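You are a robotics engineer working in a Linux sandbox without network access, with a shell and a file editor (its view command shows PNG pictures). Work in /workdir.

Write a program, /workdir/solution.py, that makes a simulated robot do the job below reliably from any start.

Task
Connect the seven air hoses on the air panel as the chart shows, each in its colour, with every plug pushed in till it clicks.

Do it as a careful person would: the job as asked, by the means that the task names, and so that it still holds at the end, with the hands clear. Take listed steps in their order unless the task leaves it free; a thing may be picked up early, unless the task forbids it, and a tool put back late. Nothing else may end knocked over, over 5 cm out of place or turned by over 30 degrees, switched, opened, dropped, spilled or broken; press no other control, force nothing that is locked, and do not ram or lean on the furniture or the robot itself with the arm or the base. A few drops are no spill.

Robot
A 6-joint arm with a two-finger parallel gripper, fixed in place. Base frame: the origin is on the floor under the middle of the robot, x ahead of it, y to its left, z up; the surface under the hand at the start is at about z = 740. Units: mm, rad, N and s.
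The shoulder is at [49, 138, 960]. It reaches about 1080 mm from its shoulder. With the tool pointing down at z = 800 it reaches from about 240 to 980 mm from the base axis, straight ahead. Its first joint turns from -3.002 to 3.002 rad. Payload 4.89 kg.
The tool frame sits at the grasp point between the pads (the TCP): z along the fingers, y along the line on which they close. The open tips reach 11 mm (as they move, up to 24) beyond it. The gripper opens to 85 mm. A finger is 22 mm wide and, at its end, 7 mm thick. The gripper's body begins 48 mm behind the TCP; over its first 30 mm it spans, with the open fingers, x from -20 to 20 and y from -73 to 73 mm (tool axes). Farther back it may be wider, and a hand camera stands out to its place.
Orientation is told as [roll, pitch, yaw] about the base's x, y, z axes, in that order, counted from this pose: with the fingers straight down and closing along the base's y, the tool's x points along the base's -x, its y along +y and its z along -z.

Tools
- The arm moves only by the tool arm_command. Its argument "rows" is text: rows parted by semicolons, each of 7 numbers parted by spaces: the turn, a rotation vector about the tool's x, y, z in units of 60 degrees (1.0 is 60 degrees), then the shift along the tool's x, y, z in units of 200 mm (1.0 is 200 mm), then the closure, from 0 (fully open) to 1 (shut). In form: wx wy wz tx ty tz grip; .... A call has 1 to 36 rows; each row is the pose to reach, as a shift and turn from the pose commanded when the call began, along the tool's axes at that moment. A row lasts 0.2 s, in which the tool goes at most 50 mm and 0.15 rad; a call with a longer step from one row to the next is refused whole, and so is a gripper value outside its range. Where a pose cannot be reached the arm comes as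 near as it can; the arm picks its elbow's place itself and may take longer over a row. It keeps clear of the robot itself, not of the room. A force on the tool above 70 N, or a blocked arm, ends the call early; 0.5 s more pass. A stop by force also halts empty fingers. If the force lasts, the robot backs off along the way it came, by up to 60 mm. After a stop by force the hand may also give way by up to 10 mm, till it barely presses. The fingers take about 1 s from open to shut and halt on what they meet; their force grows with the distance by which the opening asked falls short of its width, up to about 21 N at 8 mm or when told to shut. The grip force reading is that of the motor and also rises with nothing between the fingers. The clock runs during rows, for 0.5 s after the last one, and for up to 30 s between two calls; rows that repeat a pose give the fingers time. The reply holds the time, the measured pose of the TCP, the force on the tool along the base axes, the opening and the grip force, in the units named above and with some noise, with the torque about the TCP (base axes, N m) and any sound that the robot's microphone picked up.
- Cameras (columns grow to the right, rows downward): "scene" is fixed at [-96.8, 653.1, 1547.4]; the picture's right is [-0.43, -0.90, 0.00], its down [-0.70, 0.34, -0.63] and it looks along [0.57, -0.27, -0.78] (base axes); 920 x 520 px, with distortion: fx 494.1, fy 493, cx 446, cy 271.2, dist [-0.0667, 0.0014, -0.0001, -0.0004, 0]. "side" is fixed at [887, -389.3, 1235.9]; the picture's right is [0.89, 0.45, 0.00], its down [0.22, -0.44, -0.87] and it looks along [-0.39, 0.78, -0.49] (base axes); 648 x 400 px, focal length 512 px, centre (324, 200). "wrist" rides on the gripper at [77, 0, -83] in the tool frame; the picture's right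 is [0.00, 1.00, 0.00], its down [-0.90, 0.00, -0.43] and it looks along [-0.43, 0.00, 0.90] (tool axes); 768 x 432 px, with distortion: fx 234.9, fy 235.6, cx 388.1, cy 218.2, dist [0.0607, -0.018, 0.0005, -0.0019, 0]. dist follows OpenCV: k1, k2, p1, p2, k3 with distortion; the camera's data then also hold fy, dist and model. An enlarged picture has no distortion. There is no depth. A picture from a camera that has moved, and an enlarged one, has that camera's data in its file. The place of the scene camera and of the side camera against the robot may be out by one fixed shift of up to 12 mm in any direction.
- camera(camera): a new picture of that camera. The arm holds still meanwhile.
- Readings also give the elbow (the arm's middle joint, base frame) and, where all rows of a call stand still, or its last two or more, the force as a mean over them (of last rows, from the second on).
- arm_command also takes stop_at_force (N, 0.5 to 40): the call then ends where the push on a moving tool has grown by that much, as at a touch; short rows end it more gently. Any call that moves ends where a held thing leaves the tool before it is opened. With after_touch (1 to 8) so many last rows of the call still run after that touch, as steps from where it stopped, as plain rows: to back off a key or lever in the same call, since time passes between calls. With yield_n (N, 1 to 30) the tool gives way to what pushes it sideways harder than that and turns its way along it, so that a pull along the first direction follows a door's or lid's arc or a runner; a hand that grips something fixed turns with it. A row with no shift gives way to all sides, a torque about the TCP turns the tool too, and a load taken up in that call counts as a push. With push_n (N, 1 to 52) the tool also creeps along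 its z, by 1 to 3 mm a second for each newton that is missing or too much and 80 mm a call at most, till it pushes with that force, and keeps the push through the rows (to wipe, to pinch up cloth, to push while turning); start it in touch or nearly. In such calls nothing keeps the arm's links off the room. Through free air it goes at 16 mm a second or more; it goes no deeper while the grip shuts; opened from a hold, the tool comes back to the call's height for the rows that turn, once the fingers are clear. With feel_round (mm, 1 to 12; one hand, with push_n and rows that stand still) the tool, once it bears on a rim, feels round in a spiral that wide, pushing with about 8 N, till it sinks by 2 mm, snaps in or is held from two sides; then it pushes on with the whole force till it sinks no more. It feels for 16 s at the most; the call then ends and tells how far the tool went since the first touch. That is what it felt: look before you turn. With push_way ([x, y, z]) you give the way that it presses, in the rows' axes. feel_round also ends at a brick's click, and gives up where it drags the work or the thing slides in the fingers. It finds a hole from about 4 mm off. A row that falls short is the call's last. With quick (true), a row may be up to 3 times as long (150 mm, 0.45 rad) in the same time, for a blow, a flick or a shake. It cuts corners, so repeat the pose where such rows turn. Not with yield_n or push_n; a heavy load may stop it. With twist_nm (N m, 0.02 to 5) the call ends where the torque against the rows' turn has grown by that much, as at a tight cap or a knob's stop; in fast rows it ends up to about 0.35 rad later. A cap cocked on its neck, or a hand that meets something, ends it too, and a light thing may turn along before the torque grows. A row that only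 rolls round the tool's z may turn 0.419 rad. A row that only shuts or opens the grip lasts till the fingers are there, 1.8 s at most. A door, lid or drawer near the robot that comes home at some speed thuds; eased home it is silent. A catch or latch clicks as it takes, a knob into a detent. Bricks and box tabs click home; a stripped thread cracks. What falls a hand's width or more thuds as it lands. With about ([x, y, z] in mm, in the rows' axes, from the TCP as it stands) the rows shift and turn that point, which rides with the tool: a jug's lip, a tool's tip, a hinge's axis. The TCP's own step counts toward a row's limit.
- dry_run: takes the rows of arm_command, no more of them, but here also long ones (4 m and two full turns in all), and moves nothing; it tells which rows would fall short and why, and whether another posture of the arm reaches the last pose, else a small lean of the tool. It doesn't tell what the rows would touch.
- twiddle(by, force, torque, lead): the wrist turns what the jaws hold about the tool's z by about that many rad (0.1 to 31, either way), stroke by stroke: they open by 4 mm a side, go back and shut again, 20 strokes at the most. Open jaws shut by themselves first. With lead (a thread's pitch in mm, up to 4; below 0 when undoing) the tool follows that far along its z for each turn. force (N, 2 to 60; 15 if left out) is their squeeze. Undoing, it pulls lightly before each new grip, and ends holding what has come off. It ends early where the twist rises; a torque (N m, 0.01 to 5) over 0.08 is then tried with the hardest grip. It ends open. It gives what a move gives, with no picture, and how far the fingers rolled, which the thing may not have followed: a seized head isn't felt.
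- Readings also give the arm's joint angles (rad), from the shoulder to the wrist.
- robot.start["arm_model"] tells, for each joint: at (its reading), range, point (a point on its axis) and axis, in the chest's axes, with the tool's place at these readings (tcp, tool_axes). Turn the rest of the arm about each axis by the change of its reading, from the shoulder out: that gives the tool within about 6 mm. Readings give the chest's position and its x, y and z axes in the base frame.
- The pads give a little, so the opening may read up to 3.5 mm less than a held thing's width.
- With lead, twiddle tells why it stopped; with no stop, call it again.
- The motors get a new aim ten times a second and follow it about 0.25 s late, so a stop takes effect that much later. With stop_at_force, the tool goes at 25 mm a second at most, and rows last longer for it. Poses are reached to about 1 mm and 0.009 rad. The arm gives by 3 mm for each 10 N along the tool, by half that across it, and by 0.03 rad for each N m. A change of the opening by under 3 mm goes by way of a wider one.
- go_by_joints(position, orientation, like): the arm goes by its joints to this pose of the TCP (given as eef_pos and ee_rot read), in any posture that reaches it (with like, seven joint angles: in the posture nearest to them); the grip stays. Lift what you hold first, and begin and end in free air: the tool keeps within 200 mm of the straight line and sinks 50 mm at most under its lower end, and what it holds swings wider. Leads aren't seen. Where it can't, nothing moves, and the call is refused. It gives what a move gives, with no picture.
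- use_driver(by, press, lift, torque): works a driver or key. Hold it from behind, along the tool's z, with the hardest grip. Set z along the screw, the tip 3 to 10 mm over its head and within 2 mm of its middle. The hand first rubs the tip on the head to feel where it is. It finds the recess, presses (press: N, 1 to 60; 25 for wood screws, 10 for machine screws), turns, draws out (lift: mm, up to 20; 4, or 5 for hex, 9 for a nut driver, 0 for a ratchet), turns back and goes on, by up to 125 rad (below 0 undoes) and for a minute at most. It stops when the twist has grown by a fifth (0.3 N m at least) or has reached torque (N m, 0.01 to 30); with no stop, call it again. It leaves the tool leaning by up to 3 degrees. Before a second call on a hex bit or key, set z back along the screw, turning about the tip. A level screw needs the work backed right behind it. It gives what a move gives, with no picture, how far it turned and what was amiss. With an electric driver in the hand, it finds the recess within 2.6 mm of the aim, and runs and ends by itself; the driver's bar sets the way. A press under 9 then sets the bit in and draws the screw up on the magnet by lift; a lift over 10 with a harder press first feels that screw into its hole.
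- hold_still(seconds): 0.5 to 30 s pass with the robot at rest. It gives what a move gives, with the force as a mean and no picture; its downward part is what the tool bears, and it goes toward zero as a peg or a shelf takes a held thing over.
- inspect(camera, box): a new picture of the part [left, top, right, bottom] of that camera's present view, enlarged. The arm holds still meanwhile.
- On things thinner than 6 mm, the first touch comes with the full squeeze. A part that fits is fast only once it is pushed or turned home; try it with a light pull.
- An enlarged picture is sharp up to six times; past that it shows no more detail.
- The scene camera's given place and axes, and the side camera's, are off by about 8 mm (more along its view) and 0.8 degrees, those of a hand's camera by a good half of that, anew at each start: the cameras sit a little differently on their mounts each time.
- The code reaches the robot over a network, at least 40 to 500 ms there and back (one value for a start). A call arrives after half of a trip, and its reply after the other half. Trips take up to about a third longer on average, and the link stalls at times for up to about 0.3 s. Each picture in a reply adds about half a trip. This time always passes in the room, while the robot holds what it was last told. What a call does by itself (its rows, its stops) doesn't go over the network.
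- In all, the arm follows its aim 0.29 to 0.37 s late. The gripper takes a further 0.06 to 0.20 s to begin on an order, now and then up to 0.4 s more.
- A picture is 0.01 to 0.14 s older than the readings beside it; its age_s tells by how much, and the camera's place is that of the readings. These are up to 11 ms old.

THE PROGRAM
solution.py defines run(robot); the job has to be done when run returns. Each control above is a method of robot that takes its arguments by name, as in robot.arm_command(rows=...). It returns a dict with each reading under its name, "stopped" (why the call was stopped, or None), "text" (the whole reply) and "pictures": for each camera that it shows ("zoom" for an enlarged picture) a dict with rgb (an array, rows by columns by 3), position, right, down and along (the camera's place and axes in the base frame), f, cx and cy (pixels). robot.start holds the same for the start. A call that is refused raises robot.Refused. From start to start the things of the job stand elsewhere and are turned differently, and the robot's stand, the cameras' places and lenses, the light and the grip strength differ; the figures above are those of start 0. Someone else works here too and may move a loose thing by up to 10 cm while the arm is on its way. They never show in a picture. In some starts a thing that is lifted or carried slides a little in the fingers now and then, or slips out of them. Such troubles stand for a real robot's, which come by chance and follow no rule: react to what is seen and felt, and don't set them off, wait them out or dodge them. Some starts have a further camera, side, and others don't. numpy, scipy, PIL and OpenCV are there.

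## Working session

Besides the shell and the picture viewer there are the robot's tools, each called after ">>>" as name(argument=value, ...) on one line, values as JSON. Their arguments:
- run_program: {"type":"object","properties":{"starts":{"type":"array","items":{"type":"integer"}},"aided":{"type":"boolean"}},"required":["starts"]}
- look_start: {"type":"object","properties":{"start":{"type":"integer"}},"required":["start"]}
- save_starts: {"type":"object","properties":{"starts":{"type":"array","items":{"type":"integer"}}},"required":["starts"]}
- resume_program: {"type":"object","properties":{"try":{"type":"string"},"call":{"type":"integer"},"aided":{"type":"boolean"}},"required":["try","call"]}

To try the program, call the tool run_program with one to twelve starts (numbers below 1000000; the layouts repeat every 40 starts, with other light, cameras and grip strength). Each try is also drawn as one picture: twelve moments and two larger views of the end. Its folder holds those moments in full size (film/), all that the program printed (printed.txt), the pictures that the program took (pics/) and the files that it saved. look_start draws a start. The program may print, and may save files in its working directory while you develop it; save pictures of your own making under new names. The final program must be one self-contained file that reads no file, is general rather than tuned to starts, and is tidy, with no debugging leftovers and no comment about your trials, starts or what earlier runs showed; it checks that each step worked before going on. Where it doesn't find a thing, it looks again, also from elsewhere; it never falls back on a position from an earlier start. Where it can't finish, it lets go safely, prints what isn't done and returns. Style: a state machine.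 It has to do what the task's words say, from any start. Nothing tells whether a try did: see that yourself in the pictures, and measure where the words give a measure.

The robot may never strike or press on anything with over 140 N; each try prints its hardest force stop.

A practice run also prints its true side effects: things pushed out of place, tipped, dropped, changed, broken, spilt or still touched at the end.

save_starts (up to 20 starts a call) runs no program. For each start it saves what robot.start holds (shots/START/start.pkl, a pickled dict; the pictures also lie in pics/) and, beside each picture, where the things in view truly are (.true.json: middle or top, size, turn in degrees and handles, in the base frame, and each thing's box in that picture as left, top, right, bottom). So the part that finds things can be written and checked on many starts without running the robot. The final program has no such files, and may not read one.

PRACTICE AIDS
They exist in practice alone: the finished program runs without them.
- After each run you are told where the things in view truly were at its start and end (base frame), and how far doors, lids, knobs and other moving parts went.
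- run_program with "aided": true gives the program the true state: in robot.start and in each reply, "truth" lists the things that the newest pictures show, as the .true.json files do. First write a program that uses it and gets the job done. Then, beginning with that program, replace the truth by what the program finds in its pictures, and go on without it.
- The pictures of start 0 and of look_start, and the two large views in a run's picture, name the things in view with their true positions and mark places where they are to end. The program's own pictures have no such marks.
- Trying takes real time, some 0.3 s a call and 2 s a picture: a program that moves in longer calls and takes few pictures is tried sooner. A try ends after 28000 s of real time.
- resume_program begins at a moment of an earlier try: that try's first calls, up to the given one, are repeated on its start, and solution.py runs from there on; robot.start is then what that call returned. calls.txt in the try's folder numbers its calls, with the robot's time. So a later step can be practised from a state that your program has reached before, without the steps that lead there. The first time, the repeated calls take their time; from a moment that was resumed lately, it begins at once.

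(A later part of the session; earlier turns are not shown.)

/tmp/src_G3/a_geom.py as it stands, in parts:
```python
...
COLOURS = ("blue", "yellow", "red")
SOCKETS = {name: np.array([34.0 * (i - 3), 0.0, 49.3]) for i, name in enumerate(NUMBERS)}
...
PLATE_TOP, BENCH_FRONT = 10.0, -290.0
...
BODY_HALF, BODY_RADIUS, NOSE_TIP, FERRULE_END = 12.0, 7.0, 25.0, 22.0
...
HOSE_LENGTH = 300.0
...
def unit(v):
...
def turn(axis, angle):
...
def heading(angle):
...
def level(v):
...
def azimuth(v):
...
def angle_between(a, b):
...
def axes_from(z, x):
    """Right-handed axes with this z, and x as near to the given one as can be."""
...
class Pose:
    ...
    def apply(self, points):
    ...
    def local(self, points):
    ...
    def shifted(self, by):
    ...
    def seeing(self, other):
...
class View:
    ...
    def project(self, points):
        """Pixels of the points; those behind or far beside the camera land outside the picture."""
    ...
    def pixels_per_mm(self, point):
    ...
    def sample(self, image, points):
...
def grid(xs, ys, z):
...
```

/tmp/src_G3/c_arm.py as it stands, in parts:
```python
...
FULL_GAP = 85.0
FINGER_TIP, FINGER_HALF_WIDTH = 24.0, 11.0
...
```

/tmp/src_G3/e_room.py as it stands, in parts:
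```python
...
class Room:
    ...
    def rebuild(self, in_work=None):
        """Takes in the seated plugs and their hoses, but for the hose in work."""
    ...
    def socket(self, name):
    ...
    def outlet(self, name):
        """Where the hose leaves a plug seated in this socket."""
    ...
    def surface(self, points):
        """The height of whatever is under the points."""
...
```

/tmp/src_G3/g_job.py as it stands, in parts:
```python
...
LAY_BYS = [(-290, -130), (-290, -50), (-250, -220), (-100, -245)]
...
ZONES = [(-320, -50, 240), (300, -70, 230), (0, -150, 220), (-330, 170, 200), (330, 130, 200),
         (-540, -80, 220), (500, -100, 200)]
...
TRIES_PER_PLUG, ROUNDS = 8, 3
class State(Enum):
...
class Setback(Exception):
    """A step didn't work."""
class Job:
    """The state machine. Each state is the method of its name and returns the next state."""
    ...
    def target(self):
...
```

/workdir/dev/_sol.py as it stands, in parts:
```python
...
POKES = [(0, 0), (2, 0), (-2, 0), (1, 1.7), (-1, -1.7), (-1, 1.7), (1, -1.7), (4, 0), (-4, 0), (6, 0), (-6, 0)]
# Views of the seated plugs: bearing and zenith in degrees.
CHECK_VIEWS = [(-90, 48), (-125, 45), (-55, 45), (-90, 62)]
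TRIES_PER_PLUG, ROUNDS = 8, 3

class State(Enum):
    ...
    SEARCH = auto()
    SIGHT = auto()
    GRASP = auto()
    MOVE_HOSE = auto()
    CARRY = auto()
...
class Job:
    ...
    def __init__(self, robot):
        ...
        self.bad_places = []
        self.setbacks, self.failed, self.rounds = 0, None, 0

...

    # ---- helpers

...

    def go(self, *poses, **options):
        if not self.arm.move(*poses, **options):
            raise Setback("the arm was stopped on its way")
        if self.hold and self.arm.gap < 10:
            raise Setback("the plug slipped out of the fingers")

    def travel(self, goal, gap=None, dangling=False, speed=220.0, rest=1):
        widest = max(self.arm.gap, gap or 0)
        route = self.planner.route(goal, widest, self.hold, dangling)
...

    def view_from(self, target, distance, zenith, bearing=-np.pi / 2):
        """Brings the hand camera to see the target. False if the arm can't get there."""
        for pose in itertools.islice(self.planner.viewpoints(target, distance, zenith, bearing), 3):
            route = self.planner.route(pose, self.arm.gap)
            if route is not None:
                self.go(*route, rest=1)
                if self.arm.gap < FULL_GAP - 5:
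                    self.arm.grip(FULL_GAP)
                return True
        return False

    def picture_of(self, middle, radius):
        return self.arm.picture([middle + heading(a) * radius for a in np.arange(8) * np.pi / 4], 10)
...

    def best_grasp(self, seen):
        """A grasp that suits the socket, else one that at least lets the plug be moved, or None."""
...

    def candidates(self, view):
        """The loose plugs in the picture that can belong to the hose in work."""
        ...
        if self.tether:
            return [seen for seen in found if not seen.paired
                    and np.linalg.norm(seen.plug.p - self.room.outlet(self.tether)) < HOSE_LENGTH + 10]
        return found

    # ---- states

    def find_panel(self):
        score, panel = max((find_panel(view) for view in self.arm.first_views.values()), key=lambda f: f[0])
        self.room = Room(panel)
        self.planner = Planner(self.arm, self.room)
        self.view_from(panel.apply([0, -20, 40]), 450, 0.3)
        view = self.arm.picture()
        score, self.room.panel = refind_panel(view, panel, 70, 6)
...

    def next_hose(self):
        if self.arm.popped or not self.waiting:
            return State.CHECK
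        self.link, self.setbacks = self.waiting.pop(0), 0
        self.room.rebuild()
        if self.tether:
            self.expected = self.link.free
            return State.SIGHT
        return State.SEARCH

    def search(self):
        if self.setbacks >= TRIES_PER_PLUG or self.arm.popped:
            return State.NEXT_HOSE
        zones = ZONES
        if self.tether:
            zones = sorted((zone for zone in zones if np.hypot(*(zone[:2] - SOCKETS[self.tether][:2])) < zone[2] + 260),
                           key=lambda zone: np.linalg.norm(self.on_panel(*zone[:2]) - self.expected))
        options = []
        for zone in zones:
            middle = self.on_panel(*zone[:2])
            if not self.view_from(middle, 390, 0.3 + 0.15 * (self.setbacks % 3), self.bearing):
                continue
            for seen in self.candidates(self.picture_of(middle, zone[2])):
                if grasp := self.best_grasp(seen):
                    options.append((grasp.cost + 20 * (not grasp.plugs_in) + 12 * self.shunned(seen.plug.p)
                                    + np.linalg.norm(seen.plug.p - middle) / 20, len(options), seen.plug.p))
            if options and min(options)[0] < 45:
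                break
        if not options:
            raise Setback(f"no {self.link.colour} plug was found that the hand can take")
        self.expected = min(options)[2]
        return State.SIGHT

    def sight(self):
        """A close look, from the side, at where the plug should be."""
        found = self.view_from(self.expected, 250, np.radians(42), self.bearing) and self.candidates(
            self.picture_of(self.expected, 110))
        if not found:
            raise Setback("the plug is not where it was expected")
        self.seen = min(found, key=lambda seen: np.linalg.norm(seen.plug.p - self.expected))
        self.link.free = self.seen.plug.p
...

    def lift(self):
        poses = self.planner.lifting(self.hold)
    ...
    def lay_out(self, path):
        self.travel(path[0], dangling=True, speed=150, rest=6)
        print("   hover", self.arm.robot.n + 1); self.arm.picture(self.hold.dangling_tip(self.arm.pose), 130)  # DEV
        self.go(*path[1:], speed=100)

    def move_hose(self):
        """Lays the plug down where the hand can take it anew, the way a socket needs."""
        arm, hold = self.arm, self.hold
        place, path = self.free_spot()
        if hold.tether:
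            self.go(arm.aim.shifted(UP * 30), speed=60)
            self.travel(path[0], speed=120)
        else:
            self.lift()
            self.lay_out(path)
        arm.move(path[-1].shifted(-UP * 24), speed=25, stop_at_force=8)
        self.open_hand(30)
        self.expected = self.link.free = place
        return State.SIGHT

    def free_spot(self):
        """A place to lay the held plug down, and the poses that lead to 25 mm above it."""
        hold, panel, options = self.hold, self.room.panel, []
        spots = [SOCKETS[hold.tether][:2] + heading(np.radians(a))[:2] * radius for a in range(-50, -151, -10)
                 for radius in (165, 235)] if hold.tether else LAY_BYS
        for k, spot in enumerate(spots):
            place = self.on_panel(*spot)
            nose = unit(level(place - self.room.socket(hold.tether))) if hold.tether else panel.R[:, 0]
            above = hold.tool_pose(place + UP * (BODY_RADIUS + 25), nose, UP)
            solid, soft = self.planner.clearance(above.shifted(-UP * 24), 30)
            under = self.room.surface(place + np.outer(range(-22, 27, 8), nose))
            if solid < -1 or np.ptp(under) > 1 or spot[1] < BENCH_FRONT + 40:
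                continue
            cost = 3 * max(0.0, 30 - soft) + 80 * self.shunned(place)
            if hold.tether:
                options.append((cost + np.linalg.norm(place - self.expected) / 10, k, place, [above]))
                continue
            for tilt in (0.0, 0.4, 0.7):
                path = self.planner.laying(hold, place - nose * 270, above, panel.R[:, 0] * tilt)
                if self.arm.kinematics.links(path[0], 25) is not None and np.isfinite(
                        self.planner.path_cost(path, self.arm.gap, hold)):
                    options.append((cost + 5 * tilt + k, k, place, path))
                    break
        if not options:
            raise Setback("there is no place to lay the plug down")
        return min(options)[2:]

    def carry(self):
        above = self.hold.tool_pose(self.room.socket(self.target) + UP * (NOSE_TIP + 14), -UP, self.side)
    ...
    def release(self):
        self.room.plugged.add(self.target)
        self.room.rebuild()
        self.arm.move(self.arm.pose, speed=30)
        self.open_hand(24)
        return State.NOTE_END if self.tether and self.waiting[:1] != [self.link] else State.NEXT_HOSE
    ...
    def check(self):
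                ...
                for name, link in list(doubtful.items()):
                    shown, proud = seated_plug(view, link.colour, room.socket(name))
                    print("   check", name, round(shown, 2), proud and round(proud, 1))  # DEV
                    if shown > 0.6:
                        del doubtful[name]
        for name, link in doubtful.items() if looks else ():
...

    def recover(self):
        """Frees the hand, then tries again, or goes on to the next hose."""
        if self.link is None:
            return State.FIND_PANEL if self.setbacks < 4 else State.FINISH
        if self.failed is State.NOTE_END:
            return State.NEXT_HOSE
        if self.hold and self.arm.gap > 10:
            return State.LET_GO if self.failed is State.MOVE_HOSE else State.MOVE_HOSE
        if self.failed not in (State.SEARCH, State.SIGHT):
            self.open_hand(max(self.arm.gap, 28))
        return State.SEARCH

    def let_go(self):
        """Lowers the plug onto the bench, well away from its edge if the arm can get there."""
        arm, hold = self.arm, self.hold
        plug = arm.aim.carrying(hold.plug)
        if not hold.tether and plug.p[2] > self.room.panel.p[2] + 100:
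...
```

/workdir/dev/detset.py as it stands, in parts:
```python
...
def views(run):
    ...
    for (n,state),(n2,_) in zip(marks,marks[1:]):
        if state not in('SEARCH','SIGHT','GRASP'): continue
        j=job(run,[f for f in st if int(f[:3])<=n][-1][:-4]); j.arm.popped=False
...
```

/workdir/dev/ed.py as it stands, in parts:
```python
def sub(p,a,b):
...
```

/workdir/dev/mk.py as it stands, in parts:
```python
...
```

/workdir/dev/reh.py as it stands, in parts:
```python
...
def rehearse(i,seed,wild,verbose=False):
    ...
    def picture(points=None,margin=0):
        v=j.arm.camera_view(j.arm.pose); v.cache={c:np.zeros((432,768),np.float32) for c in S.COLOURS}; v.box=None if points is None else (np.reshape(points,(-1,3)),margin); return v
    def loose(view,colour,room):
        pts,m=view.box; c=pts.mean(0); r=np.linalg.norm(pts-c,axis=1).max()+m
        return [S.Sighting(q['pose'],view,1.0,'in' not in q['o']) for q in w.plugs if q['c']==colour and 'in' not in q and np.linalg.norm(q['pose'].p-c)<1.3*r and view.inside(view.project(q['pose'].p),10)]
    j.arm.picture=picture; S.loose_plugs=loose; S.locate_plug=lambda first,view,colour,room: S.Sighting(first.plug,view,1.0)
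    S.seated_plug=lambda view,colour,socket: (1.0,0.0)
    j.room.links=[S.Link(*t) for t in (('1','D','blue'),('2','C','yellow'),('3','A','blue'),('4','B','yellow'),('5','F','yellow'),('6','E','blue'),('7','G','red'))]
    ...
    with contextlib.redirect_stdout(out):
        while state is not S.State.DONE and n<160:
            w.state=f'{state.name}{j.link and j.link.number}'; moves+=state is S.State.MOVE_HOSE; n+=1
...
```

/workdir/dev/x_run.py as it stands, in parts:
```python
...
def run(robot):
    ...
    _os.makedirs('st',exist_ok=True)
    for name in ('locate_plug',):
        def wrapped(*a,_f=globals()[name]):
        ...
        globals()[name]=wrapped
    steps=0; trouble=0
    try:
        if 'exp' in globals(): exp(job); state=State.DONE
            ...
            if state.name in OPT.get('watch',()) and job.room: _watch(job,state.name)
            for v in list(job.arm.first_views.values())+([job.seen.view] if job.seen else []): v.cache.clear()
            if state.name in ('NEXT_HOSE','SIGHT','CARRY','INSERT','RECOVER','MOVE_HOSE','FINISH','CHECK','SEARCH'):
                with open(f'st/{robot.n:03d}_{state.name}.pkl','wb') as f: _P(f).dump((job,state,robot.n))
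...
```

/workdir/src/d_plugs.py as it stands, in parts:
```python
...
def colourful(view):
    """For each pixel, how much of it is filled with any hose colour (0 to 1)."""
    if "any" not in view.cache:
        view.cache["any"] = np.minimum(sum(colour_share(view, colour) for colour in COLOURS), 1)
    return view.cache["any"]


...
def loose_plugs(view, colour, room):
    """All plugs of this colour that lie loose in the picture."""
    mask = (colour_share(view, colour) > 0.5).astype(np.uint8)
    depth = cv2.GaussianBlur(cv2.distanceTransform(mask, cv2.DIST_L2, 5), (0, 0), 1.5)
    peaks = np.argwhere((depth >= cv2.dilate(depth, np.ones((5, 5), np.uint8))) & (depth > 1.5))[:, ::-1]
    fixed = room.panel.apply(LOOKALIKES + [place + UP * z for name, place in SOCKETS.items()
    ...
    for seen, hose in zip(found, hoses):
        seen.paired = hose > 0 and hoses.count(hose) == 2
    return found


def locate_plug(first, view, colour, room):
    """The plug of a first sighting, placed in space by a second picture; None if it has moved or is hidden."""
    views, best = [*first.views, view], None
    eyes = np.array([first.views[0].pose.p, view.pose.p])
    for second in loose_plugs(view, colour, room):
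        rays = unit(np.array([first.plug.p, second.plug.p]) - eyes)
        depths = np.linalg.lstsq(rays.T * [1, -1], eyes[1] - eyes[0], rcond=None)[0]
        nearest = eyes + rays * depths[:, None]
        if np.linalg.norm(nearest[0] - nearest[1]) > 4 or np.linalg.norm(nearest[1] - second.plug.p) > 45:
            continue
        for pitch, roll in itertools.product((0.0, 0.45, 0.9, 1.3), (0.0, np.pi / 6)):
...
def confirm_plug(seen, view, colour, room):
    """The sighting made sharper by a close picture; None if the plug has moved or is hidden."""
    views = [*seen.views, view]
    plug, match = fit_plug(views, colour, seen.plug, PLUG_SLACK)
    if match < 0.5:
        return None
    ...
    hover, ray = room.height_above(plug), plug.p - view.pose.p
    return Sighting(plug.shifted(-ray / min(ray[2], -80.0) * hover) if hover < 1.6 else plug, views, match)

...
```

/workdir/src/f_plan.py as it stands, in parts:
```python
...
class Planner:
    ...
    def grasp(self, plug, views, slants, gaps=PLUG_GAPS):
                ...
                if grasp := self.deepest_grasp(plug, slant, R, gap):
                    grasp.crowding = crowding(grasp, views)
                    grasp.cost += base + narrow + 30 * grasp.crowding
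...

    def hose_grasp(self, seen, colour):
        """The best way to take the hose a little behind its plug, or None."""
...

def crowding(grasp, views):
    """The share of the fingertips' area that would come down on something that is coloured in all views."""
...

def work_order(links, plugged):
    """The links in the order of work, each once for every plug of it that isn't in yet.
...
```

```bash
cd /workdir && dev/py - <<'EOF'
from ed import *
sub(G,"TRIES_PER_PLUG, ROUNDS = 8, 3","TRIES_PER_PLUG, TRIES_IN_ALL, ROUNDS = 8, 90, 3")
sub(G,"    SIGHT = auto()\n","    SIGHT = auto()\n    MEASURE = auto()\n")
cut(G,"        self.setbacks, self.failed, self.rounds = 0, None, 0","    # ---- helpers",'''        self.failed = None
        self.setbacks = self.all_setbacks = self.rounds = 0

    def run(self, state=State.FIND_PANEL):
        while state is not State.DONE:
            state = self.step(state)

    def step(self, state):
        try:
            return getattr(self, state.name.lower())()
        except (Setback, self.arm.robot.Refused, ValueError) as trouble:
            print(f"{state.name}: {trouble}")
            self.setbacks, self.all_setbacks, self.failed = self.setbacks + 1, self.all_setbacks + 1, state
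            if state is State.FINISH:
                return State.DONE
            return State.FINISH if self.all_setbacks > TRIES_IN_ALL + 5 else State.RECOVER

''')
cut(G,"    def go(self","    def travel(",'''    def go(self, *poses, **options):
        arrived = self.arm.move(*poses, **options)
        if self.hold and not self.hold.felt_in(self.arm.gap):
            raise Setback("the fingers have lost their hold")
        if not arrived:
            raise Setback("the arm was stopped on its way")

''')
cut(G,"    def view_from(","    def picture_of(",'''    def view_from(self, target, distance, zenith, bearing=-np.pi / 2):
        """Brings the hand camera to see the target. False if the arm can't get there."""
        for pose in itertools.islice(self.planner.viewpoints(target, distance, zenith, bearing), 3):
            route = self.planner.route(pose, self.arm.gap)
            if route is not None and self.arm.move(*route, rest=1):
                if self.arm.gap < FULL_GAP - 5:
                    self.arm.grip(FULL_GAP)
                return True
        return False

''')
cut(G,"    def best_grasp(","    def candidates(",'''    def plug_grasp(self, seen):
        """A grasp of the plug that suits the socket, else one that at least lets it be moved, or None."""
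        plugging = self.planner.grasp(seen.plug, seen.views, self.planner.plugging_slants(self.target))
        if plugging:
            plugging.plugs_in = True
            if plugging.crowding < CROWDED:
                return plugging
        moving = self.planner.grasp(seen.plug, seen.views, MOVING_SLANTS)
        return moving if moving and (not plugging or moving.crowding < CROWDED / 2) else plugging

    def best_grasp(self, seen):
        """Takes the plug by its hose where it is crowded, and after every other failure to take it."""
        grasp = self.plug_grasp(seen)
        if grasp is None or grasp.crowding > CROWDED or self.shunned(seen.plug.p) % 2:
            by_hose = self.planner.hose_grasp(seen, self.link.colour)
            if by_hose and (grasp is None or by_hose.crowding < max(grasp.crowding, CROWDED)):
                return by_hose
        return grasp

''')
sub(G,"""            return [seen for seen in found if not seen.paired
                    and np.linalg.norm(seen.plug.p - self.room.outlet(self.tether)) < HOSE_LENGTH + 10]
        return found
""","""            return [seen for seen in found
                    if not seen.paired and self.planner.hose_needed(self.tether, seen.plug) < HOSE_LENGTH + 15]
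        return found

    def merit(self, seen):
        \"\"\"What speaks against going for this plug. One that lies in the way, at the panel, comes first.\"\"\"
        grasp, place = self.plug_grasp(seen), seen.plug.p
        cost = (grasp.cost + 20 * (not grasp.plugs_in) if grasp else 80) + 12 * self.shunned(place)
        if self.tether:
            return cost / 4 + np.linalg.norm(place - self.expected) / 10
        return cost - 80 * (abs(self.room.panel.local(place)[0]) < 205)
""".replace("def merit(","def drawback("))
cut(G,"    def next_hose(self)","    def lift(self)",'''    def next_hose(self):
        if self.all_setbacks > TRIES_IN_ALL:
            return State.FINISH
        if self.arm.popped or not self.waiting:
            return State.CHECK
        self.link, self.setbacks = self.waiting.pop(0), 0
        self.room.rebuild()
        self.expected = self.link.free if self.tether else None
        return State.SIGHT if self.tether else State.SEARCH

    def search(self):
        """Looks over the bench part by part, from where the hose was last known to be, for a plug to take."""
        if self.setbacks >= TRIES_PER_PLUG or self.arm.popped:
            return State.NEXT_HOSE
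        zones = [zone for zone in ZONES
                 if not self.tether or np.hypot(*(zone[:2] - SOCKETS[self.tether][:2])) < zone[2] + 260]
        if self.expected is not None:
            zones.sort(key=lambda zone: np.linalg.norm(self.on_panel(*zone[:2]) - self.expected))
        options = []
        for zone in zones:
            middle = self.on_panel(*zone[:2])
            if not self.view_from(middle, 390, 0.3 + 0.15 * (self.setbacks % 3), self.bearing):
                continue
            for seen in self.candidates(self.picture_of(middle, zone[2])):
                options.append((self.drawback(seen) + np.linalg.norm(seen.plug.p - middle) / 20, *seen.plug.p))
            if options and min(options)[0] < 45:
                break
        if not options:
            raise Setback(f"no loose {self.link.colour} plug was found")
        self.expected = np.array(min(options)[1:])
        return State.SIGHT

    def sight(self):
        """A close look at where the plug should be."""
        if self.setbacks >= TRIES_PER_PLUG:
            return State.NEXT_HOSE
        found = self.view_from(self.expected, 250, np.radians(42), self.bearing) and self.candidates(
            self.picture_of(self.expected, 110))
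        if not found:
            raise Setback("the plug is not where it was expected")
        self.seen = min(found, key=lambda seen: np.linalg.norm(seen.plug.p - self.expected))
        self.expected = self.link.free = self.seen.plug.p
        return State.MEASURE

    def measure(self):
        """A second look, from another side, that places the plug and its hose in space."""
        first, panel = self.seen, self.room.panel
        middle = on_axis(first.plug, [-30])[0]
        before = first.views[0].pose.p - middle
        inward = 1.0 if np.cross(before, self.arm.kinematics.base - middle)[2] > 0 else -1.0
        for aside, zenith in ((1.2 * inward, 0.7), (-1.2 * inward, 0.7), (0.0, 0.1)):
            if not self.view_from(middle, 210, zenith, azimuth(before) + aside - panel.yaw):
                continue
            view = self.picture_of(middle, 75)
            if angle_between(before, view.pose.p - middle) > 0.3 and (
                    seen := locate_plug(first, view, self.link.colour, self.room)):
                self.seen, self.expected = seen, seen.plug.p
                return State.GRASP
        self.bad_places.append(first.plug.p)
        raise Setback("the plug could not be seen from a second side")

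    def grasp(self):
        arm, seen = self.arm, self.seen
        self.room.rebuild(in_work=self.link)
        grasp = self.best_grasp(seen)
        self.bad_places.append(seen.plug.p)
        if grasp is None:
            raise Setback("the hand can't get at the plug")
        self.travel(grasp.stand_off(), gap=grasp.gap)
        if not grasp.overhang:
            seen = confirm_plug(seen, arm.picture(seen.plug.p, 55), self.link.colour, self.room)
            grasp = seen and self.plug_grasp(seen)
            if grasp is None:
                raise Setback("the plug does not lie as it seemed to")
            if turn_between(grasp.pose, arm.aim) > 0.35:
                self.travel(grasp.stand_off(), gap=grasp.gap)
        print(f"   grasp gap {grasp.gap} bite {grasp.bite} crowding {grasp.crowding:.2f} overhang {grasp.overhang} cost {grasp.cost:.1f}", grasp.plugs_in)  # DEV
        self.go(grasp.stand_off(25), gap=grasp.gap, speed=100)
        bite = grasp.bite - arm.home_in(grasp.pose) * np.linalg.norm(np.cross(grasp.pose.R[:, 2], grasp.plug.R[:, 2]))
        print(f"   bite {bite:.1f}", arm.force)  # DEV
        if bite < 0:
            raise Setback("the hand met something on its way to the plug")
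        arm.grip(0)
        held = arm.pose.seeing(grasp.plug)
        hold = Hold(Pose(held.p * [1, 0, 1], axes_from(held.R[:, 2] * [1, 0, 1], -UP)), self.tether, grasp.overhang)
        if not hold.felt_in(arm.gap):
            raise Setback("the fingers missed the plug")
        self.hold = hold
        self.side = self.planner.lean(hold, self.target)[1] if grasp.plugs_in and bite > 2.8 else None
        if self.side is None:
            return State.MOVE_HOSE
        self.bad_places.pop()
        return State.CARRY

''')
sub(G,"""        print("   hover", self.arm.robot.n + 1); self.arm.picture(self.hold.dangling_tip(self.arm.pose), 130)  # DEV\n""","")
cut(G,"    def move_hose(self)","    def carry(self)",'''    def move_hose(self):
        """Lays the plug down where the hand can take it anew, the way a socket needs."""
        arm, hold = self.arm, self.hold
        place, path = self.free_spot()
        if hold.tether:
            self.go(arm.aim.shifted(UP * (30 + hold.overhang / 2)), speed=60)
            self.travel(path[0], speed=120)
            self.go(path[1], speed=60)
        else:
            self.lift()
            self.lay_out(path)
        arm.move(path[-1].shifted(-UP * 24), speed=25, stop_at_force=8)
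        self.open_hand(18 if hold.overhang else 30)
        self.expected = self.link.free = place
        self.setbacks += 1
        return State.SIGHT

    def free_spot(self):
        """A place to lay the held plug down, and the poses that lead to 24 mm above it."""
        hold, room, panel, options = self.hold, self.room, self.room.panel, []
        spots = [SOCKETS[hold.tether][:2] + heading(a)[:2] * radius for a in np.radians(range(-50, -171, -10))
                 for radius in (165, 200, 235)] if hold.tether else LAY_BYS
        for k, spot in enumerate(spots):
            place = self.on_panel(*spot) + UP * BODY_RADIUS
            nose = unit(level(place - room.socket(hold.tether))) if hold.tether else panel.R[:, 0]
            lowest = hold.tool_pose(place - nose * hold.overhang, nose, UP)
            rise = next((rise for rise in range(0, 9 + int(hold.overhang / 2), 2)
                         if self.planner.clearance(lowest.shifted(UP * rise), 30)[0] > 0), None)
            around = place + grid(range(-16, 27, 7), (-22, 0, 22), 0).reshape(-1, 3) @ turn(UP, azimuth(nose)).T
            if rise is None or spot[1] < BENCH_FRONT + 40 or room.surface(place)[0] > panel.p[2] + PLATE_TOP + 1:
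                continue
            above = lowest.shifted(UP * (rise + 24))
            soft = min(self.planner.clearance(lowest, 30)[1], room.hoses.query(place)[0] - 20)
            cost = 3 * max(0.0, 30 - soft) + 80 * self.shunned(place) + rise + 3 * np.ptp(room.surface(around))
            if hold.tether:
                path = [above.shifted((0.2 * nose + 0.7 * UP) * hold.overhang), above]
                options.append((cost + np.linalg.norm(place - self.expected) / 10, k, place, path))
                continue
            for tilt in (0.0, 0.4, 0.7):
                path = self.planner.laying(hold, place - nose * 270 - UP * BODY_RADIUS, above, panel.R[:, 0] * tilt)
                if self.arm.kinematics.links(path[0], 25) is not None and np.isfinite(
                        self.planner.path_cost(path, self.arm.gap, hold)):
                    options.append((cost + 5 * tilt + k, k, place, path))
                    break
        if not options:
            raise Setback("there is no place to lay the plug down")
        return min(options)[2:]

''')
sub(G,"""        self.room.plugged.add(self.target)
        self.room.rebuild()
""","""        self.room.plugged.add(self.target)
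        self.room.rebuild()
        self.bad_places, self.setbacks = [], 0
""")
sub(G,"""                    shown, proud = seated_plug(view, link.colour, room.socket(name))
                    print("   check", name, round(shown, 2), proud and round(proud, 1))  # DEV
                    if shown > 0.6:
""","""                    print("   check", name, round(seated_plug(view, link.colour, room.socket(name)), 2))  # DEV
                    if seated_plug(view, link.colour, room.socket(name)) > 0.6:
""")
cut(G,"    def recover(self)","    def let_go(self)",'''    def recover(self):
        """Frees the hand, then tries again, or goes on to the next hose."""
        arm = self.arm
        if self.link is None:
            return State.FIND_PANEL if self.setbacks < 4 else State.FINISH
        if self.hold:
            arm.grip(0)
            if arm.gap > EMPTY_GAP and self.failed is not State.LET_GO:
                sound = self.hold.felt_in(arm.gap) and self.failed is not State.MOVE_HOSE
                return State.MOVE_HOSE if sound else State.LET_GO
            self.expected = self.on_panel(*self.room.panel.local(arm.pose.apply(self.hold.plug.p))[:2])
        if self.hold or self.failed is State.GRASP:
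            self.open_hand(max(arm.gap, 24))
        return State.NEXT_HOSE if self.failed in (State.RELEASE, State.NOTE_END, State.CHECK) else State.SEARCH

''')
sub(G,"# Views of the seated plugs","# A grasp is crowded where more than this share of the fingertips would come down on other things.\nCROWDED = 0.15\n# Views of the seated plugs")
EOF
sed -i "s/for name in ('locate_plug',):/for name in ('locate_plug','confirm_plug'):/; s/for v in list(job.arm.first_views.values())+(\[job.seen.view\] if job.seen else \[\])/for v in list(job.arm.first_views.values())+(job.seen.views if job.seen else [])/; s/if state.name in ('NEXT_HOSE','SIGHT',/if state.name in ('NEXT_HOSE','SIGHT',/" dev/x_run.py
sed -i "s/S.Sighting(q\['pose'\],view,1.0/S.Sighting(q['pose'],[view],1.0/; s/S.locate_plug=lambda first,view,colour,room: S.Sighting(first.plug,view,1.0)/S.locate_plug=S.confirm_plug=lambda first,view,colour,room: S.Sighting(first.plug,[*first.views,view],1.0); S.trace_hose=lambda seen,colour: np.array([np.r_[p[:2],max(p[2]-2,j.room.surface(p)[0]+3)] for p in S.on_axis(seen.plug,-26-6*np.arange(15))])/; s/S.seated_plug=lambda view,colour,socket: (1.0,0.0)/S.seated_plug=lambda view,colour,socket: 1.0/; s/and n<160/and n<200/" dev/reh.py
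sed -i "s/if state not in('SEARCH','SIGHT','GRASP')/if state not in('SEARCH','SIGHT','MEASURE','GRASP')/" dev/detset.py
cat dev/reh.sh; time dev/py dev/reh.py 0 1 0 0 | tail -20
```

```text
#!/bin/bash
export OMP_NUM_THREADS=1 OPENBLAS_NUM_THREADS=1
cd /workdir; timeout 500 dev/py dev/reh.py 0 20 $1 $2 > /tmp/r1.txt 2>&1 & sleep 1; timeout 500 dev/py dev/reh.py 20 40 $1 $2 > /tmp/r2.txt 2>&1; wait; cat /tmp/r1.txt /tmp/r2.txt > /tmp/r.txt; echo clean: $(grep -c ' 14 t.*\[\]$' /tmp/r.txt); grep -v ' 14 t.*\[\]$' /tmp/r.txt | cut -c1-250
CARRY4 [  78. -224.   27.]
INSERT4 [-126. -123.  109.]
RELEASE4 [-126. -123.   71.]
NEXT_HOSE4 [-126. -162.   93.]
SIGHT1 [-126. -162.   93.]
MEASURE1 [-171. -263.  169.]
GRASP1 [-129. -224.  136.]
CARRY1 [-165. -227.   28.]
INSERT1 [  30. -122.  109.]
RELEASE1 [  30. -122.   71.]
NEXT_HOSE1 [  30. -162.   93.]
SIGHT2 [  30. -162.   93.]
MEASURE2 [-109. -261.  169.]
GRASP2 [ -69. -221.  136.]
CARRY2 [-104. -225.   28.]
INSERT2 [ -62. -122.  109.]
RELEASE2 [ -62. -122.   71.]
NEXT_HOSE2 [ -62. -162.   93.]
CHECK2 [ -62. -162.   93.]
FINISH2 [   4. -187.  243.]
real	0m13.086s
user	0m11.678s
sys	0m0.225s
```

```bash
cd /workdir && cat > /tmp/t.py <<'EOF'
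from detset import *
from tile import tile
import time
np.set_printoptions(suppress=True,precision=1,linewidth=170)
ims=[]
for run in sys.argv[1:]:
    last=None; out=[]
    for i,state,j,v in views(run):
        if state=='SIGHT': last=v; continue
        if state!='GRASP' or last is None: continue
        room=j.room; room.rebuild(in_work=j.link); col=j.link.colour
        c=S.loose_plugs(last,col,room)
        if not c: continue
        first=min(c,key=lambda s:np.linalg.norm(s.plug.p-j.expected)); last=None
        t=time.time(); seen=S.locate_plug(first,v,col,room)
        if not seen: out.append(f'{i}:none'); continue
        g=j.plug_grasp(seen); out.append(f'{i}:p{-np.degrees(np.arcsin(seen.plug.R[2,2])):.0f},m{seen.match:.2f},c{g.crowding if g else -1:.2f}')
        if (run,i) in (('021_start104',413),('021_start41',48),('021_start77',22),('021_start62',102),('021_start41',77)) or g and g.crowding>0.1 and len(ims)<8:
            t=time.time(); pts=S.trace_hose(seen,col); h=j.planner.hose_grasp(seen,col)
            print(run,i,pl(room,seen.plug),len(pts),room.panel.local(pts[::3])[:,2],h and (h.overhang,h.gap,h.bite,round(h.cost,1),round(h.crowding,2)),'%.1fs'%(time.time()-t))
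            for w in seen.views:
                im=w.rgb[:,:,::-1].copy()
                for p in w.project(pts): cv2.circle(im,tuple(p.astype(int)),2,(255,0,255),-1)
                ims.append(im)
    print(run,*out)
cv2.imwrite('view/a.jpg',tile(ims[:12],4,380),[1,90])
EOF
dev/py /tmp/t.py 021_start104 021_start41 021_start77 021_start62
```

```text
021_start104 453 (-124 -220 8 y-124 p13) 19 [14.  18.1 26.3 33.7 37.7 44.3 48.3] (62.0, 18, np.float64(10.0), np.float64(2.9), 0.0) 1.4s
021_start104 527 (-124 -220 8 y-124 p13) 13 [14.1 20.7 27.3 33.7 33.3] (62.0, 18, np.float64(10.0), np.float64(6.6), 0.12) 1.9s
021_start104 22:p-1,m0.91,c0.02 48:p11,m1.00,c0.00 73:p-0,m0.93,c0.00 102:p-0,m0.91,c0.00 128:p4,m0.97,c0.00 151:p16,m0.98,c0.00 176:p1,m1.00,c0.00 193:p4,m0.91,c0.00 224:p0,m1.00,c0.00 242:p5,m0.93,c0.00 273:p0,m1.00,c0.00 291:p5,m0.91,c0.00 323:p-0,m0.92,c0.00 341:p4,m0.91,c0.00 369:p10,m1.00,c0.00 392:p4,m0.88,c0.00 415:p13,m0.98,c0.00 439:p13,m1.00,c0.00 453:p13,m1.00,c0.21 479:p13,m0.90,c0.00 503:p13,m0.85,c0.00 527:p13,m0.95,c0.48 553:p12,m1.00,c0.00 575:p17,m0.96,c0.00
021_start41 48 (208 -210 8 y-84 p5) 5 [10.  10.6] (38.0, 18, np.float64(1.0), np.float64(3.6), 0.0) 0.1s
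021_start41 22:p-0,m0.90,c0.00 48:p5,m0.88,c0.00
021_start77 22 (-281 -103 8 y-5 p1) 5 [7.7 7. ] (38.0, 18, np.float64(7.0), np.float64(7.7), 0.22) 0.3s
021_start77 22:p1,m0.90,c0.08 97:p-1,m0.91,c0.00 122:p2,m0.96,c0.00 146:p-0,m0.91,c0.00 175:p0,m0.91,c0.00 200:p14,m0.98,c0.00 226:p15,m0.96,c0.00 254:p-1,m0.90,c0.00 285:p0,m0.90,c0.00 315:p1,m0.90,c0.00 346:p1,m1.00,c0.00 363:p4,m0.91,c0.00 390:p16,m0.98,c0.00 412:p15,m1.00,c0.00 478:p15,m0.98,c0.00 504:p10,m0.90,c0.00 526:p16,m0.91,c0.00
021_start62 102 (-324 -124 8 y73 p3) 5 [9.  9.9] (38.0, 18, np.float64(9.0), np.float64(0.4), 0.0) 0.1s
021_start62 22:p0,m0.90,c0.00 48:p12,m0.91,c0.00 72:p0,m0.91,c0.00 102:p3,m0.88,c0.00 177:p0,m0.88,c0.00 194:p2,m0.81,c0.00 236:p18,m0.57,c0.50 262:p17,m0.78,c0.42 278:p-0,m1.00,c-1.00 293:p-0,m0.93,c0.00 316:p13,m0.96,c0.37
```

View /workdir/view/a.jpg

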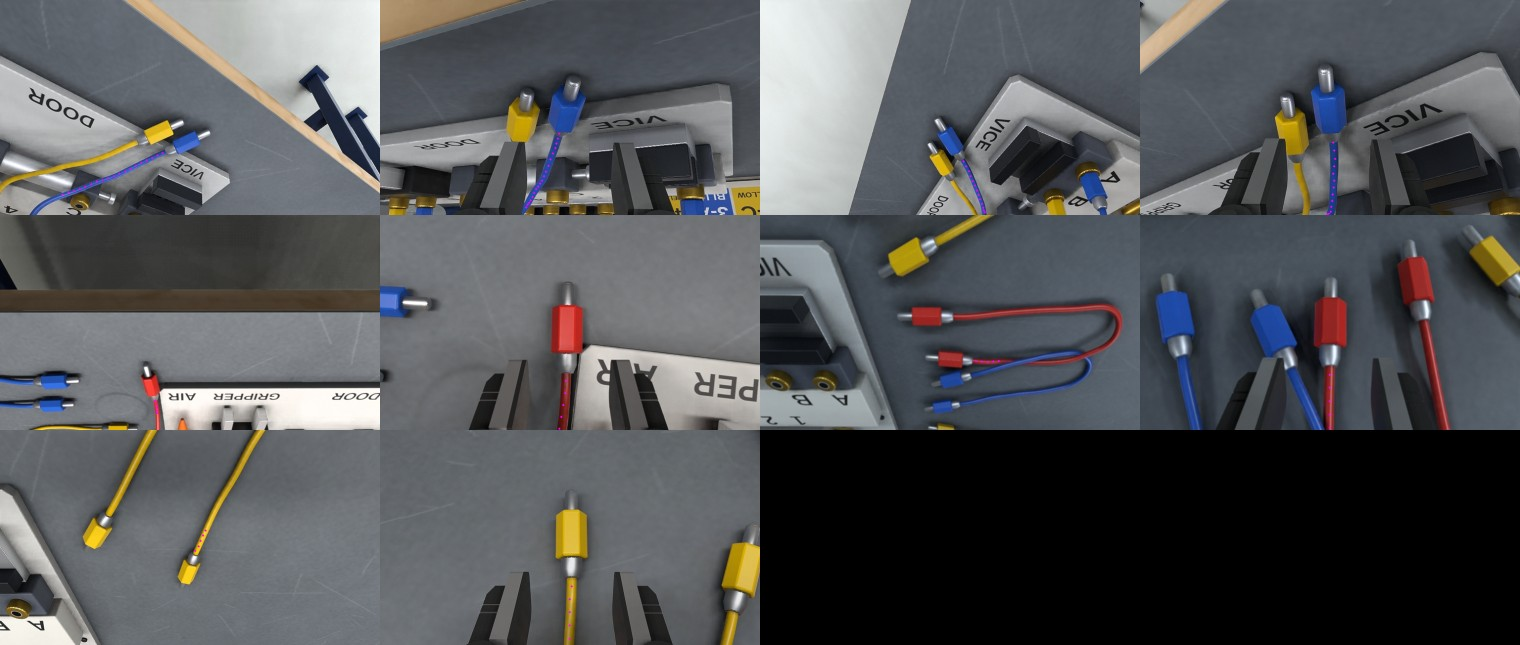

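```bash
cd /workdir && dev/py - <<'EOF'
from ed import *
sub(D,'''    """All plugs of this colour that lie loose in the picture."""
''','''    """All plugs of this colour that lie loose in the picture."""
    if (colour, "plugs") in view.cache:
        return view.cache[colour, "plugs"]
''')
sub(D,'''        seen.paired = hose > 0 and hoses.count(hose) == 2
    return found
''','''        seen.paired = hose > 0 and hoses.count(hose) == 2
    view.cache[colour, "plugs"] = found
    return found


def clutter(view, room):
    """For each pixel, how much of it is filled with a hose or a plug, the steel of loose plugs included."""
    if "clutter" not in view.cache:
        filled = view.cache["clutter"] = colourful(view).copy()
        for seen in [seen for colour in COLOURS for seen in loose_plugs(view, colour, room)]:
            tail, nose = view.project(on_axis(seen.plug, [-20, 20])).round().astype(int).tolist()
            cv2.line(filled, tuple(tail), tuple(nose), 1.0, int(10 * view.pixels_per_mm(seen.plug.p)) + 1)
    return view.cache["clutter"]
''')
sub(D,'''    if "any" not in view.cache:
        view.cache["any"] = np.minimum(sum(colour_share(view, colour) for colour in COLOURS), 1)
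    return view.cache["any"]
''','''    return np.minimum(sum(colour_share(view, colour) for colour in COLOURS), 1)
''')
sub(D,'''    views = [*seen.views, view]
    plug, match = fit_plug(views, colour, seen.plug, PLUG_SLACK)
''','''    plug, match = fit_plug([*seen.views, view], colour, seen.plug, PLUG_SLACK)
''')
sub(D,"if hover < 1.6 else plug, views, match)","if hover < 1.6 else plug, seen.views, match)")
s=open('/workdir/'+F).read()
i=s.index("def crowding("); j=s.index("def work_order")
s=s[:i]+s[j:]
s=s.replace("grasp.crowding = crowding(grasp, views)","grasp.crowding = self.crowding(grasp, views)")
s=s.replace("    def hose_grasp(",'''    def crowding(self, grasp, views):
        """The share of the fingertips' area that would come down on what all views show as a hose or a plug."""
        across = np.r_[-7:0:2, 1:8:2]
        across = across + np.sign(across) * grasp.gap / 2
        way = grasp.pose.apply([grid(np.arange(-10, 11, 5), across, FINGER_TIP - back) for back in (0, 3, 6, 10, 15)])
        filled = np.min([view.sample(clutter(view, self.room), way) for view in views], axis=0)
        return float((filled.max(0) if len(views) > 1 else filled[1]).mean())

    def hose_grasp(''')
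open('/workdir/'+F,'w').write(s)
sub(G,"CROWDED = 0.15","CROWDED = 0.12")
EOF
sed -i "s/for v in list(job.arm.first_views.values())+(job.seen.views if job.seen else \[\])/for v in job.arm.first_views.values()/" dev/x_run.py
sed -i "s/v.cache={c:np.zeros((432,768),np.float32) for c in S.COLOURS}/v.cache={c:np.zeros((432,768),np.float32) for c in S.COLOURS+('clutter',)}/" dev/reh.py
dev/reh.sh 1 0.5
```

```text
clean: 38
0 [-167. -554.] 14 t699 cpu12 moves0 [('SIGHT2', 'reach')]
32 [-391. -675.] 12 t1357 cpu28 moves2 [] GRASP: the hand can't get at the plug   ^ GRASP1 [270.  55. 149.] GRASP: the hand can't get at the plug   ^ GRASP1 [222.  59. 149.] GRASP: the hand can't get at the plug   ^ GRASP1 [276.  49. 149.]
```

```bash
cd /workdir && dev/py - <<'EOF'
from ed import *
sub('dev/x_run.py',"    steps=0; trouble=0\n","""    steps=0; trouble=0; forced=set()
    if OPT.get('hose'):
        plain=job.best_grasp
        def best_grasp(seen):
            if job.target in OPT['hose'] and job.target not in forced:
                forced.add(job.target); g=job.planner.hose_grasp(seen,job.link.colour); print('   forced',bool(g),len(trace_hose(seen,job.link.colour)))
                if g: return g
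            return plain(seen)
        Job.best_grasp=lambda s,seen: best_grasp(seen)
""")
EOF
python3 dev/mk.py "watch=('RECOVER','FINISH','MOVE_HOSE'),cams=('side',),trouble=7,real=1900,hose='ABCDEFG62'"
```

```text
(no output)
```

>>> run_program(starts=[41,62,104,77])

```text
start 41: the program ran to its end; ended at 1134 s after 610 calls; force stops 0; side effects: none; picture: runs/022_start41/film.png
truly, at the start (base frame, mm): blue air hose middle [372.0, 564.0, 744.0]; blue hose plug middle [452.0, 490.0, 747.0], turned 161.0 degrees; blue hose plug middle [462.0, 554.0, 747.0], turned 89.0 degrees; yellow air hose middle [885.0, 41.0, 744.0]; yellow hose plug middle [800.0, 78.0, 747.0], turned 102.0 degrees; yellow hose plug middle [823.0, 124.0, 747.0], turned 111.0 degrees; blue air hose middle [849.0, -83.0, 744.0]; blue hose plug middle [763.0, -20.0, 747.0], turned 123.0 degrees; blue hose plug middle [806.0, -6.0, 747.0], turned -152.0 degrees; yellow air hose middle [292.0, 424.0, 744.0]; yellow hose plug middle [337.0, 336.0, 747.0], turned 139.0 degrees; yellow hose plug middle [371.0, 365.0, 747.0], turned 123.0 degrees; yellow air hose middle [481.0, 604.0, 744.0]; yellow hose plug middle [562.0, 549.0, 747.0], turned -170.0 degrees; yellow hose plug middle [579.0, 588.0, 747.0], turned 162.0 degrees; blue air hose middle [995.0, 124.0, 744.0]
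truly, at the end (base frame, mm): blue air hose middle [739.0, 236.0, 884.0]; blue hose plug middle [747.0, 297.0, 801.0], turned -114.0 degrees; blue hose plug middle [685.0, 209.0, 797.0], turned -136.0 degrees; yellow air hose middle [628.0, 314.0, 871.0]; yellow hose plug middle [651.0, 393.0, 801.0], turned -114.0 degrees; yellow hose plug middle [580.0, 314.0, 797.0], turned -167.0 degrees; blue air hose middle [593.0, 358.0, 877.0]; blue hose plug middle [674.0, 369.0, 802.0], turned -55.0 degrees; blue hose plug middle [505.0, 389.0, 797.0], turned -148.0 degrees; yellow air hose middle [612.0, 375.0, 872.0]; yellow hose plug middle [534.0, 360.0, 798.0], turned 171.0 degrees; yellow hose plug middle [699.0, 345.0, 802.0], turned 126.0 degrees; yellow air hose middle [762.0, 234.0, 850.0]; yellow hose plug middle [723.0, 321.0, 802.0], turned 126.0 degrees; yellow hose plug middle [712.0, 182.0, 797.0], turned -158.0 degrees; blue air hose middle [636.0, 319.0, 876.0]
plugged 1234567ABCDEFG clock 1133.8 real 1177

start 62: the program ran to its end; ended at 1372 s after 660 calls; force stops 0; side effects: none; picture: runs/022_start62/film.png
truly, at the start (base frame, mm): blue air hose middle [463.0, 665.0, 744.0]; blue hose plug middle [512.0, 580.0, 747.0], turned 138.0 degrees; blue hose plug middle [544.0, 610.0, 747.0], turned 132.0 degrees; yellow air hose middle [916.0, 101.0, 744.0]; yellow hose plug middle [849.0, 172.0, 747.0], turned 127.0 degrees; yellow hose plug middle [886.0, 195.0, 747.0], turned 117.0 degrees; blue air hose middle [835.0, 45.0, 744.0]; blue hose plug middle [763.0, 111.0, 747.0], turned 129.0 degrees; blue hose plug middle [799.0, 136.0, 747.0], turned 126.0 degrees; yellow air hose middle [322.0, 643.0, 745.0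]; yellow hose plug middle [380.0, 564.0, 747.0], turned -41.0 degrees; yellow hose plug middle [410.0, 596.0, 747.0], turned 97.0 degrees; yellow air hose middle [610.0, 779.0, 744.0]; yellow hose plug middle [662.0, 695.0, 747.0], turned 143.0 degrees; yellow hose plug middle [693.0, 726.0, 747.0], turned 128.0 degrees; blue air hose middle [1016.0, 219.0, 744.0]
truly, at the end (base frame, mm): blue air hose middle [767.0, 343.0, 887.0]; blue hose plug middle [782.0, 403.0, 802.0], turned -55.0 degrees; blue hose plug middle [720.0, 316.0, 797.0], turned -144.0 degrees; yellow air hose middle [686.0, 426.0, 863.0]; yellow hose plug middle [686.0, 499.0, 801.0], turned 126.0 degrees; yellow hose plug middle [615.0, 420.0, 797.0], turned -75.0 degrees; blue air hose middle [626.0, 486.0, 885.0]; blue hose plug middle [540.0, 496.0, 797.0], turned 13.0 degrees; blue hose plug middle [710.0, 476.0, 802.0], turned -55.0 degrees; yellow air hose middle [762.0, 348.0, 885.0]; yellow hose plug middle [746.0, 289.0, 797.0], turned 73.0 degrees; yellow hose plug middle [758.0, 427.0, 801.0], turned 126.0 degrees; yellow air hose middle [654.0, 454.0, 885.0]; yellow hose plug middle [734.0, 451.0, 801.0], turned -114.0 degrees; yellow hose plug middle [570.0, 466.0, 797.0], turned -138.0 degrees; blue air hose middle [659.0, 429.0, 880.0]
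plugged 1234567ABCDEFG clock 1371.5 real 1316

start 104: the program ran to its end; ended at 1305 s after 700 calls; force stops 0; side effects: none; picture: runs/022_start104/film.png
truly, at the start (base frame, mm): blue air hose middle [532.0, 675.0, 744.0]; blue hose plug middle [585.0, 593.0, 747.0], turned 140.0 degrees; blue hose plug middle [616.0, 624.0, 747.0], turned 135.0 degrees; yellow air hose middle [1012.0, 116.0, 746.0]; yellow hose plug middle [937.0, 178.0, 747.0], turned 55.0 degrees; yellow hose plug middle [971.0, 204.0, 747.0], turned -47.0 degrees; blue air hose middle [934.0, 30.0, 744.0]; blue hose plug middle [849.0, 78.0, 747.0], turned 141.0 degrees; blue hose plug middle [879.0, 110.0, 747.0], turned 138.0 degrees; yellow air hose middle [403.0, 548.0, 744.0]; yellow hose plug middle [463.0, 470.0, 747.0], turned 149.0 degrees; yellow hose plug middle [491.0, 504.0, 747.0], turned 134.0 degrees; yellow air hose middle [577.0, 785.0, 744.0]; yellow hose plug middle [616.0, 695.0, 747.0], turned 135.0 degrees; yellow hose plug middle [651.0, 721.0, 747.0], turned 120.0 degrees; blue air hose middle [1047.0, 158.0, 744.0]
truly, at the end (base frame, mm): blue air hose middle [839.0, 339.0, 886.0]; blue hose plug middle [852.0, 403.0, 801.0], turned -122.0 degrees; blue hose plug middle [790.0, 315.0, 797.0], turned -135.0 degrees; yellow air hose middle [735.0, 430.0, 883.0]; yellow hose plug middle [686.0, 420.0, 797.0], turned -9.0 degrees; yellow hose plug middle [757.0, 499.0, 802.0], turned -51.0 degrees; blue air hose middle [706.0, 463.0, 876.0]; blue hose plug middle [611.0, 495.0, 798.0], turned -16.0 degrees; blue hose plug middle [781.0, 475.0, 801.0], turned -54.0 degrees; yellow air hose middle [817.0, 355.0, 888.0];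 yellow hose plug middle [817.0, 289.0, 797.0], turned -135.0 degrees; yellow hose plug middle [829.0, 427.0, 802.0], turned 126.0 degrees; yellow air hose middle [722.0, 450.0, 885.0]; yellow hose plug middle [805.0, 451.0, 802.0], turned 127.0 degrees; yellow hose plug middle [640.0, 466.0, 798.0], turned -132.0 degrees; blue air hose middle [749.0, 426.0, 880.0]
plugged 1234567ABCDEFG clock 1304.9 real 1370

start 77: the program ran to its end; ended at 1064 s after 588 calls; force stops 0; side effects: none; picture: runs/022_start77/film.png
truly, at the start (base frame, mm): blue air hose middle [353.0, 519.0, 745.0]; blue hose plug middle [412.0, 457.0, 747.0], turned -23.0 degrees; blue hose plug middle [456.0, 483.0, 747.0], turned 169.0 degrees; yellow air hose middle [835.0, 1.0, 744.0]; yellow hose plug middle [746.0, 42.0, 747.0], turned 148.0 degrees; yellow hose plug middle [773.0, 77.0, 747.0], turned 138.0 degrees; blue air hose middle [798.0, -58.0, 744.0]; blue hose plug middle [701.0, -48.0, 747.0], turned 165.0 degrees; blue hose plug middle [715.0, -7.0, 747.0], turned 162.0 degrees; yellow air hose middle [250.0, 361.0, 744.0]; yellow hose plug middle [334.0, 309.0, 747.0], turned 171.0 degrees; yellow hose plug middle [348.0, 351.0, 747.0], turned 154.0 degrees; yellow air hose middle [470.0, 619.0, 744.0]; yellow hose plug middle [496.0, 524.0, 747.0], turned 127.0 degrees; yellow hose plug middle [535.0, 545.0, 747.0], turned 111.0 degrees; blue air hose middle [956.0, 225.0, 744.0]
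truly, at the end (base frame, mm): blue air hose middle [709.0, 194.0, 880.0]; blue hose plug middle [650.0, 174.0, 797.0], turned 46.0 degrees; blue hose plug middle [711.0, 262.0, 801.0], turned -54.0 degrees; yellow air hose middle [615.0, 281.0, 862.0]; yellow hose plug middle [545.0, 279.0, 797.0], turned 47.0 degrees; yellow hose plug middle [615.0, 358.0, 801.0], turned 5.0 degrees; blue air hose middle [607.0, 285.0, 882.0]; blue hose plug middle [610.0, 214.0, 797.0], turned -44.0 degrees; blue hose plug middle [591.0, 381.0, 802.0], turned -54.0 degrees; yellow air hose middle [577.0, 316.0, 884.0]; yellow hose plug middle [499.0, 324.0, 797.0], turned 41.0 degrees; yellow hose plug middle [663.0, 309.0, 802.0], turned 125.0 degrees; yellow air hose middle [715.0, 207.0, 879.0]; yellow hose plug middle [688.0, 285.0, 802.0], turned 125.0 degrees; yellow hose plug middle [677.0, 148.0, 797.0], turned -148.0 degrees; blue air hose middle [560.0, 320.0, 872.0]
plugged 1234567ABCDEFG clock 1064.0 real 1085
```

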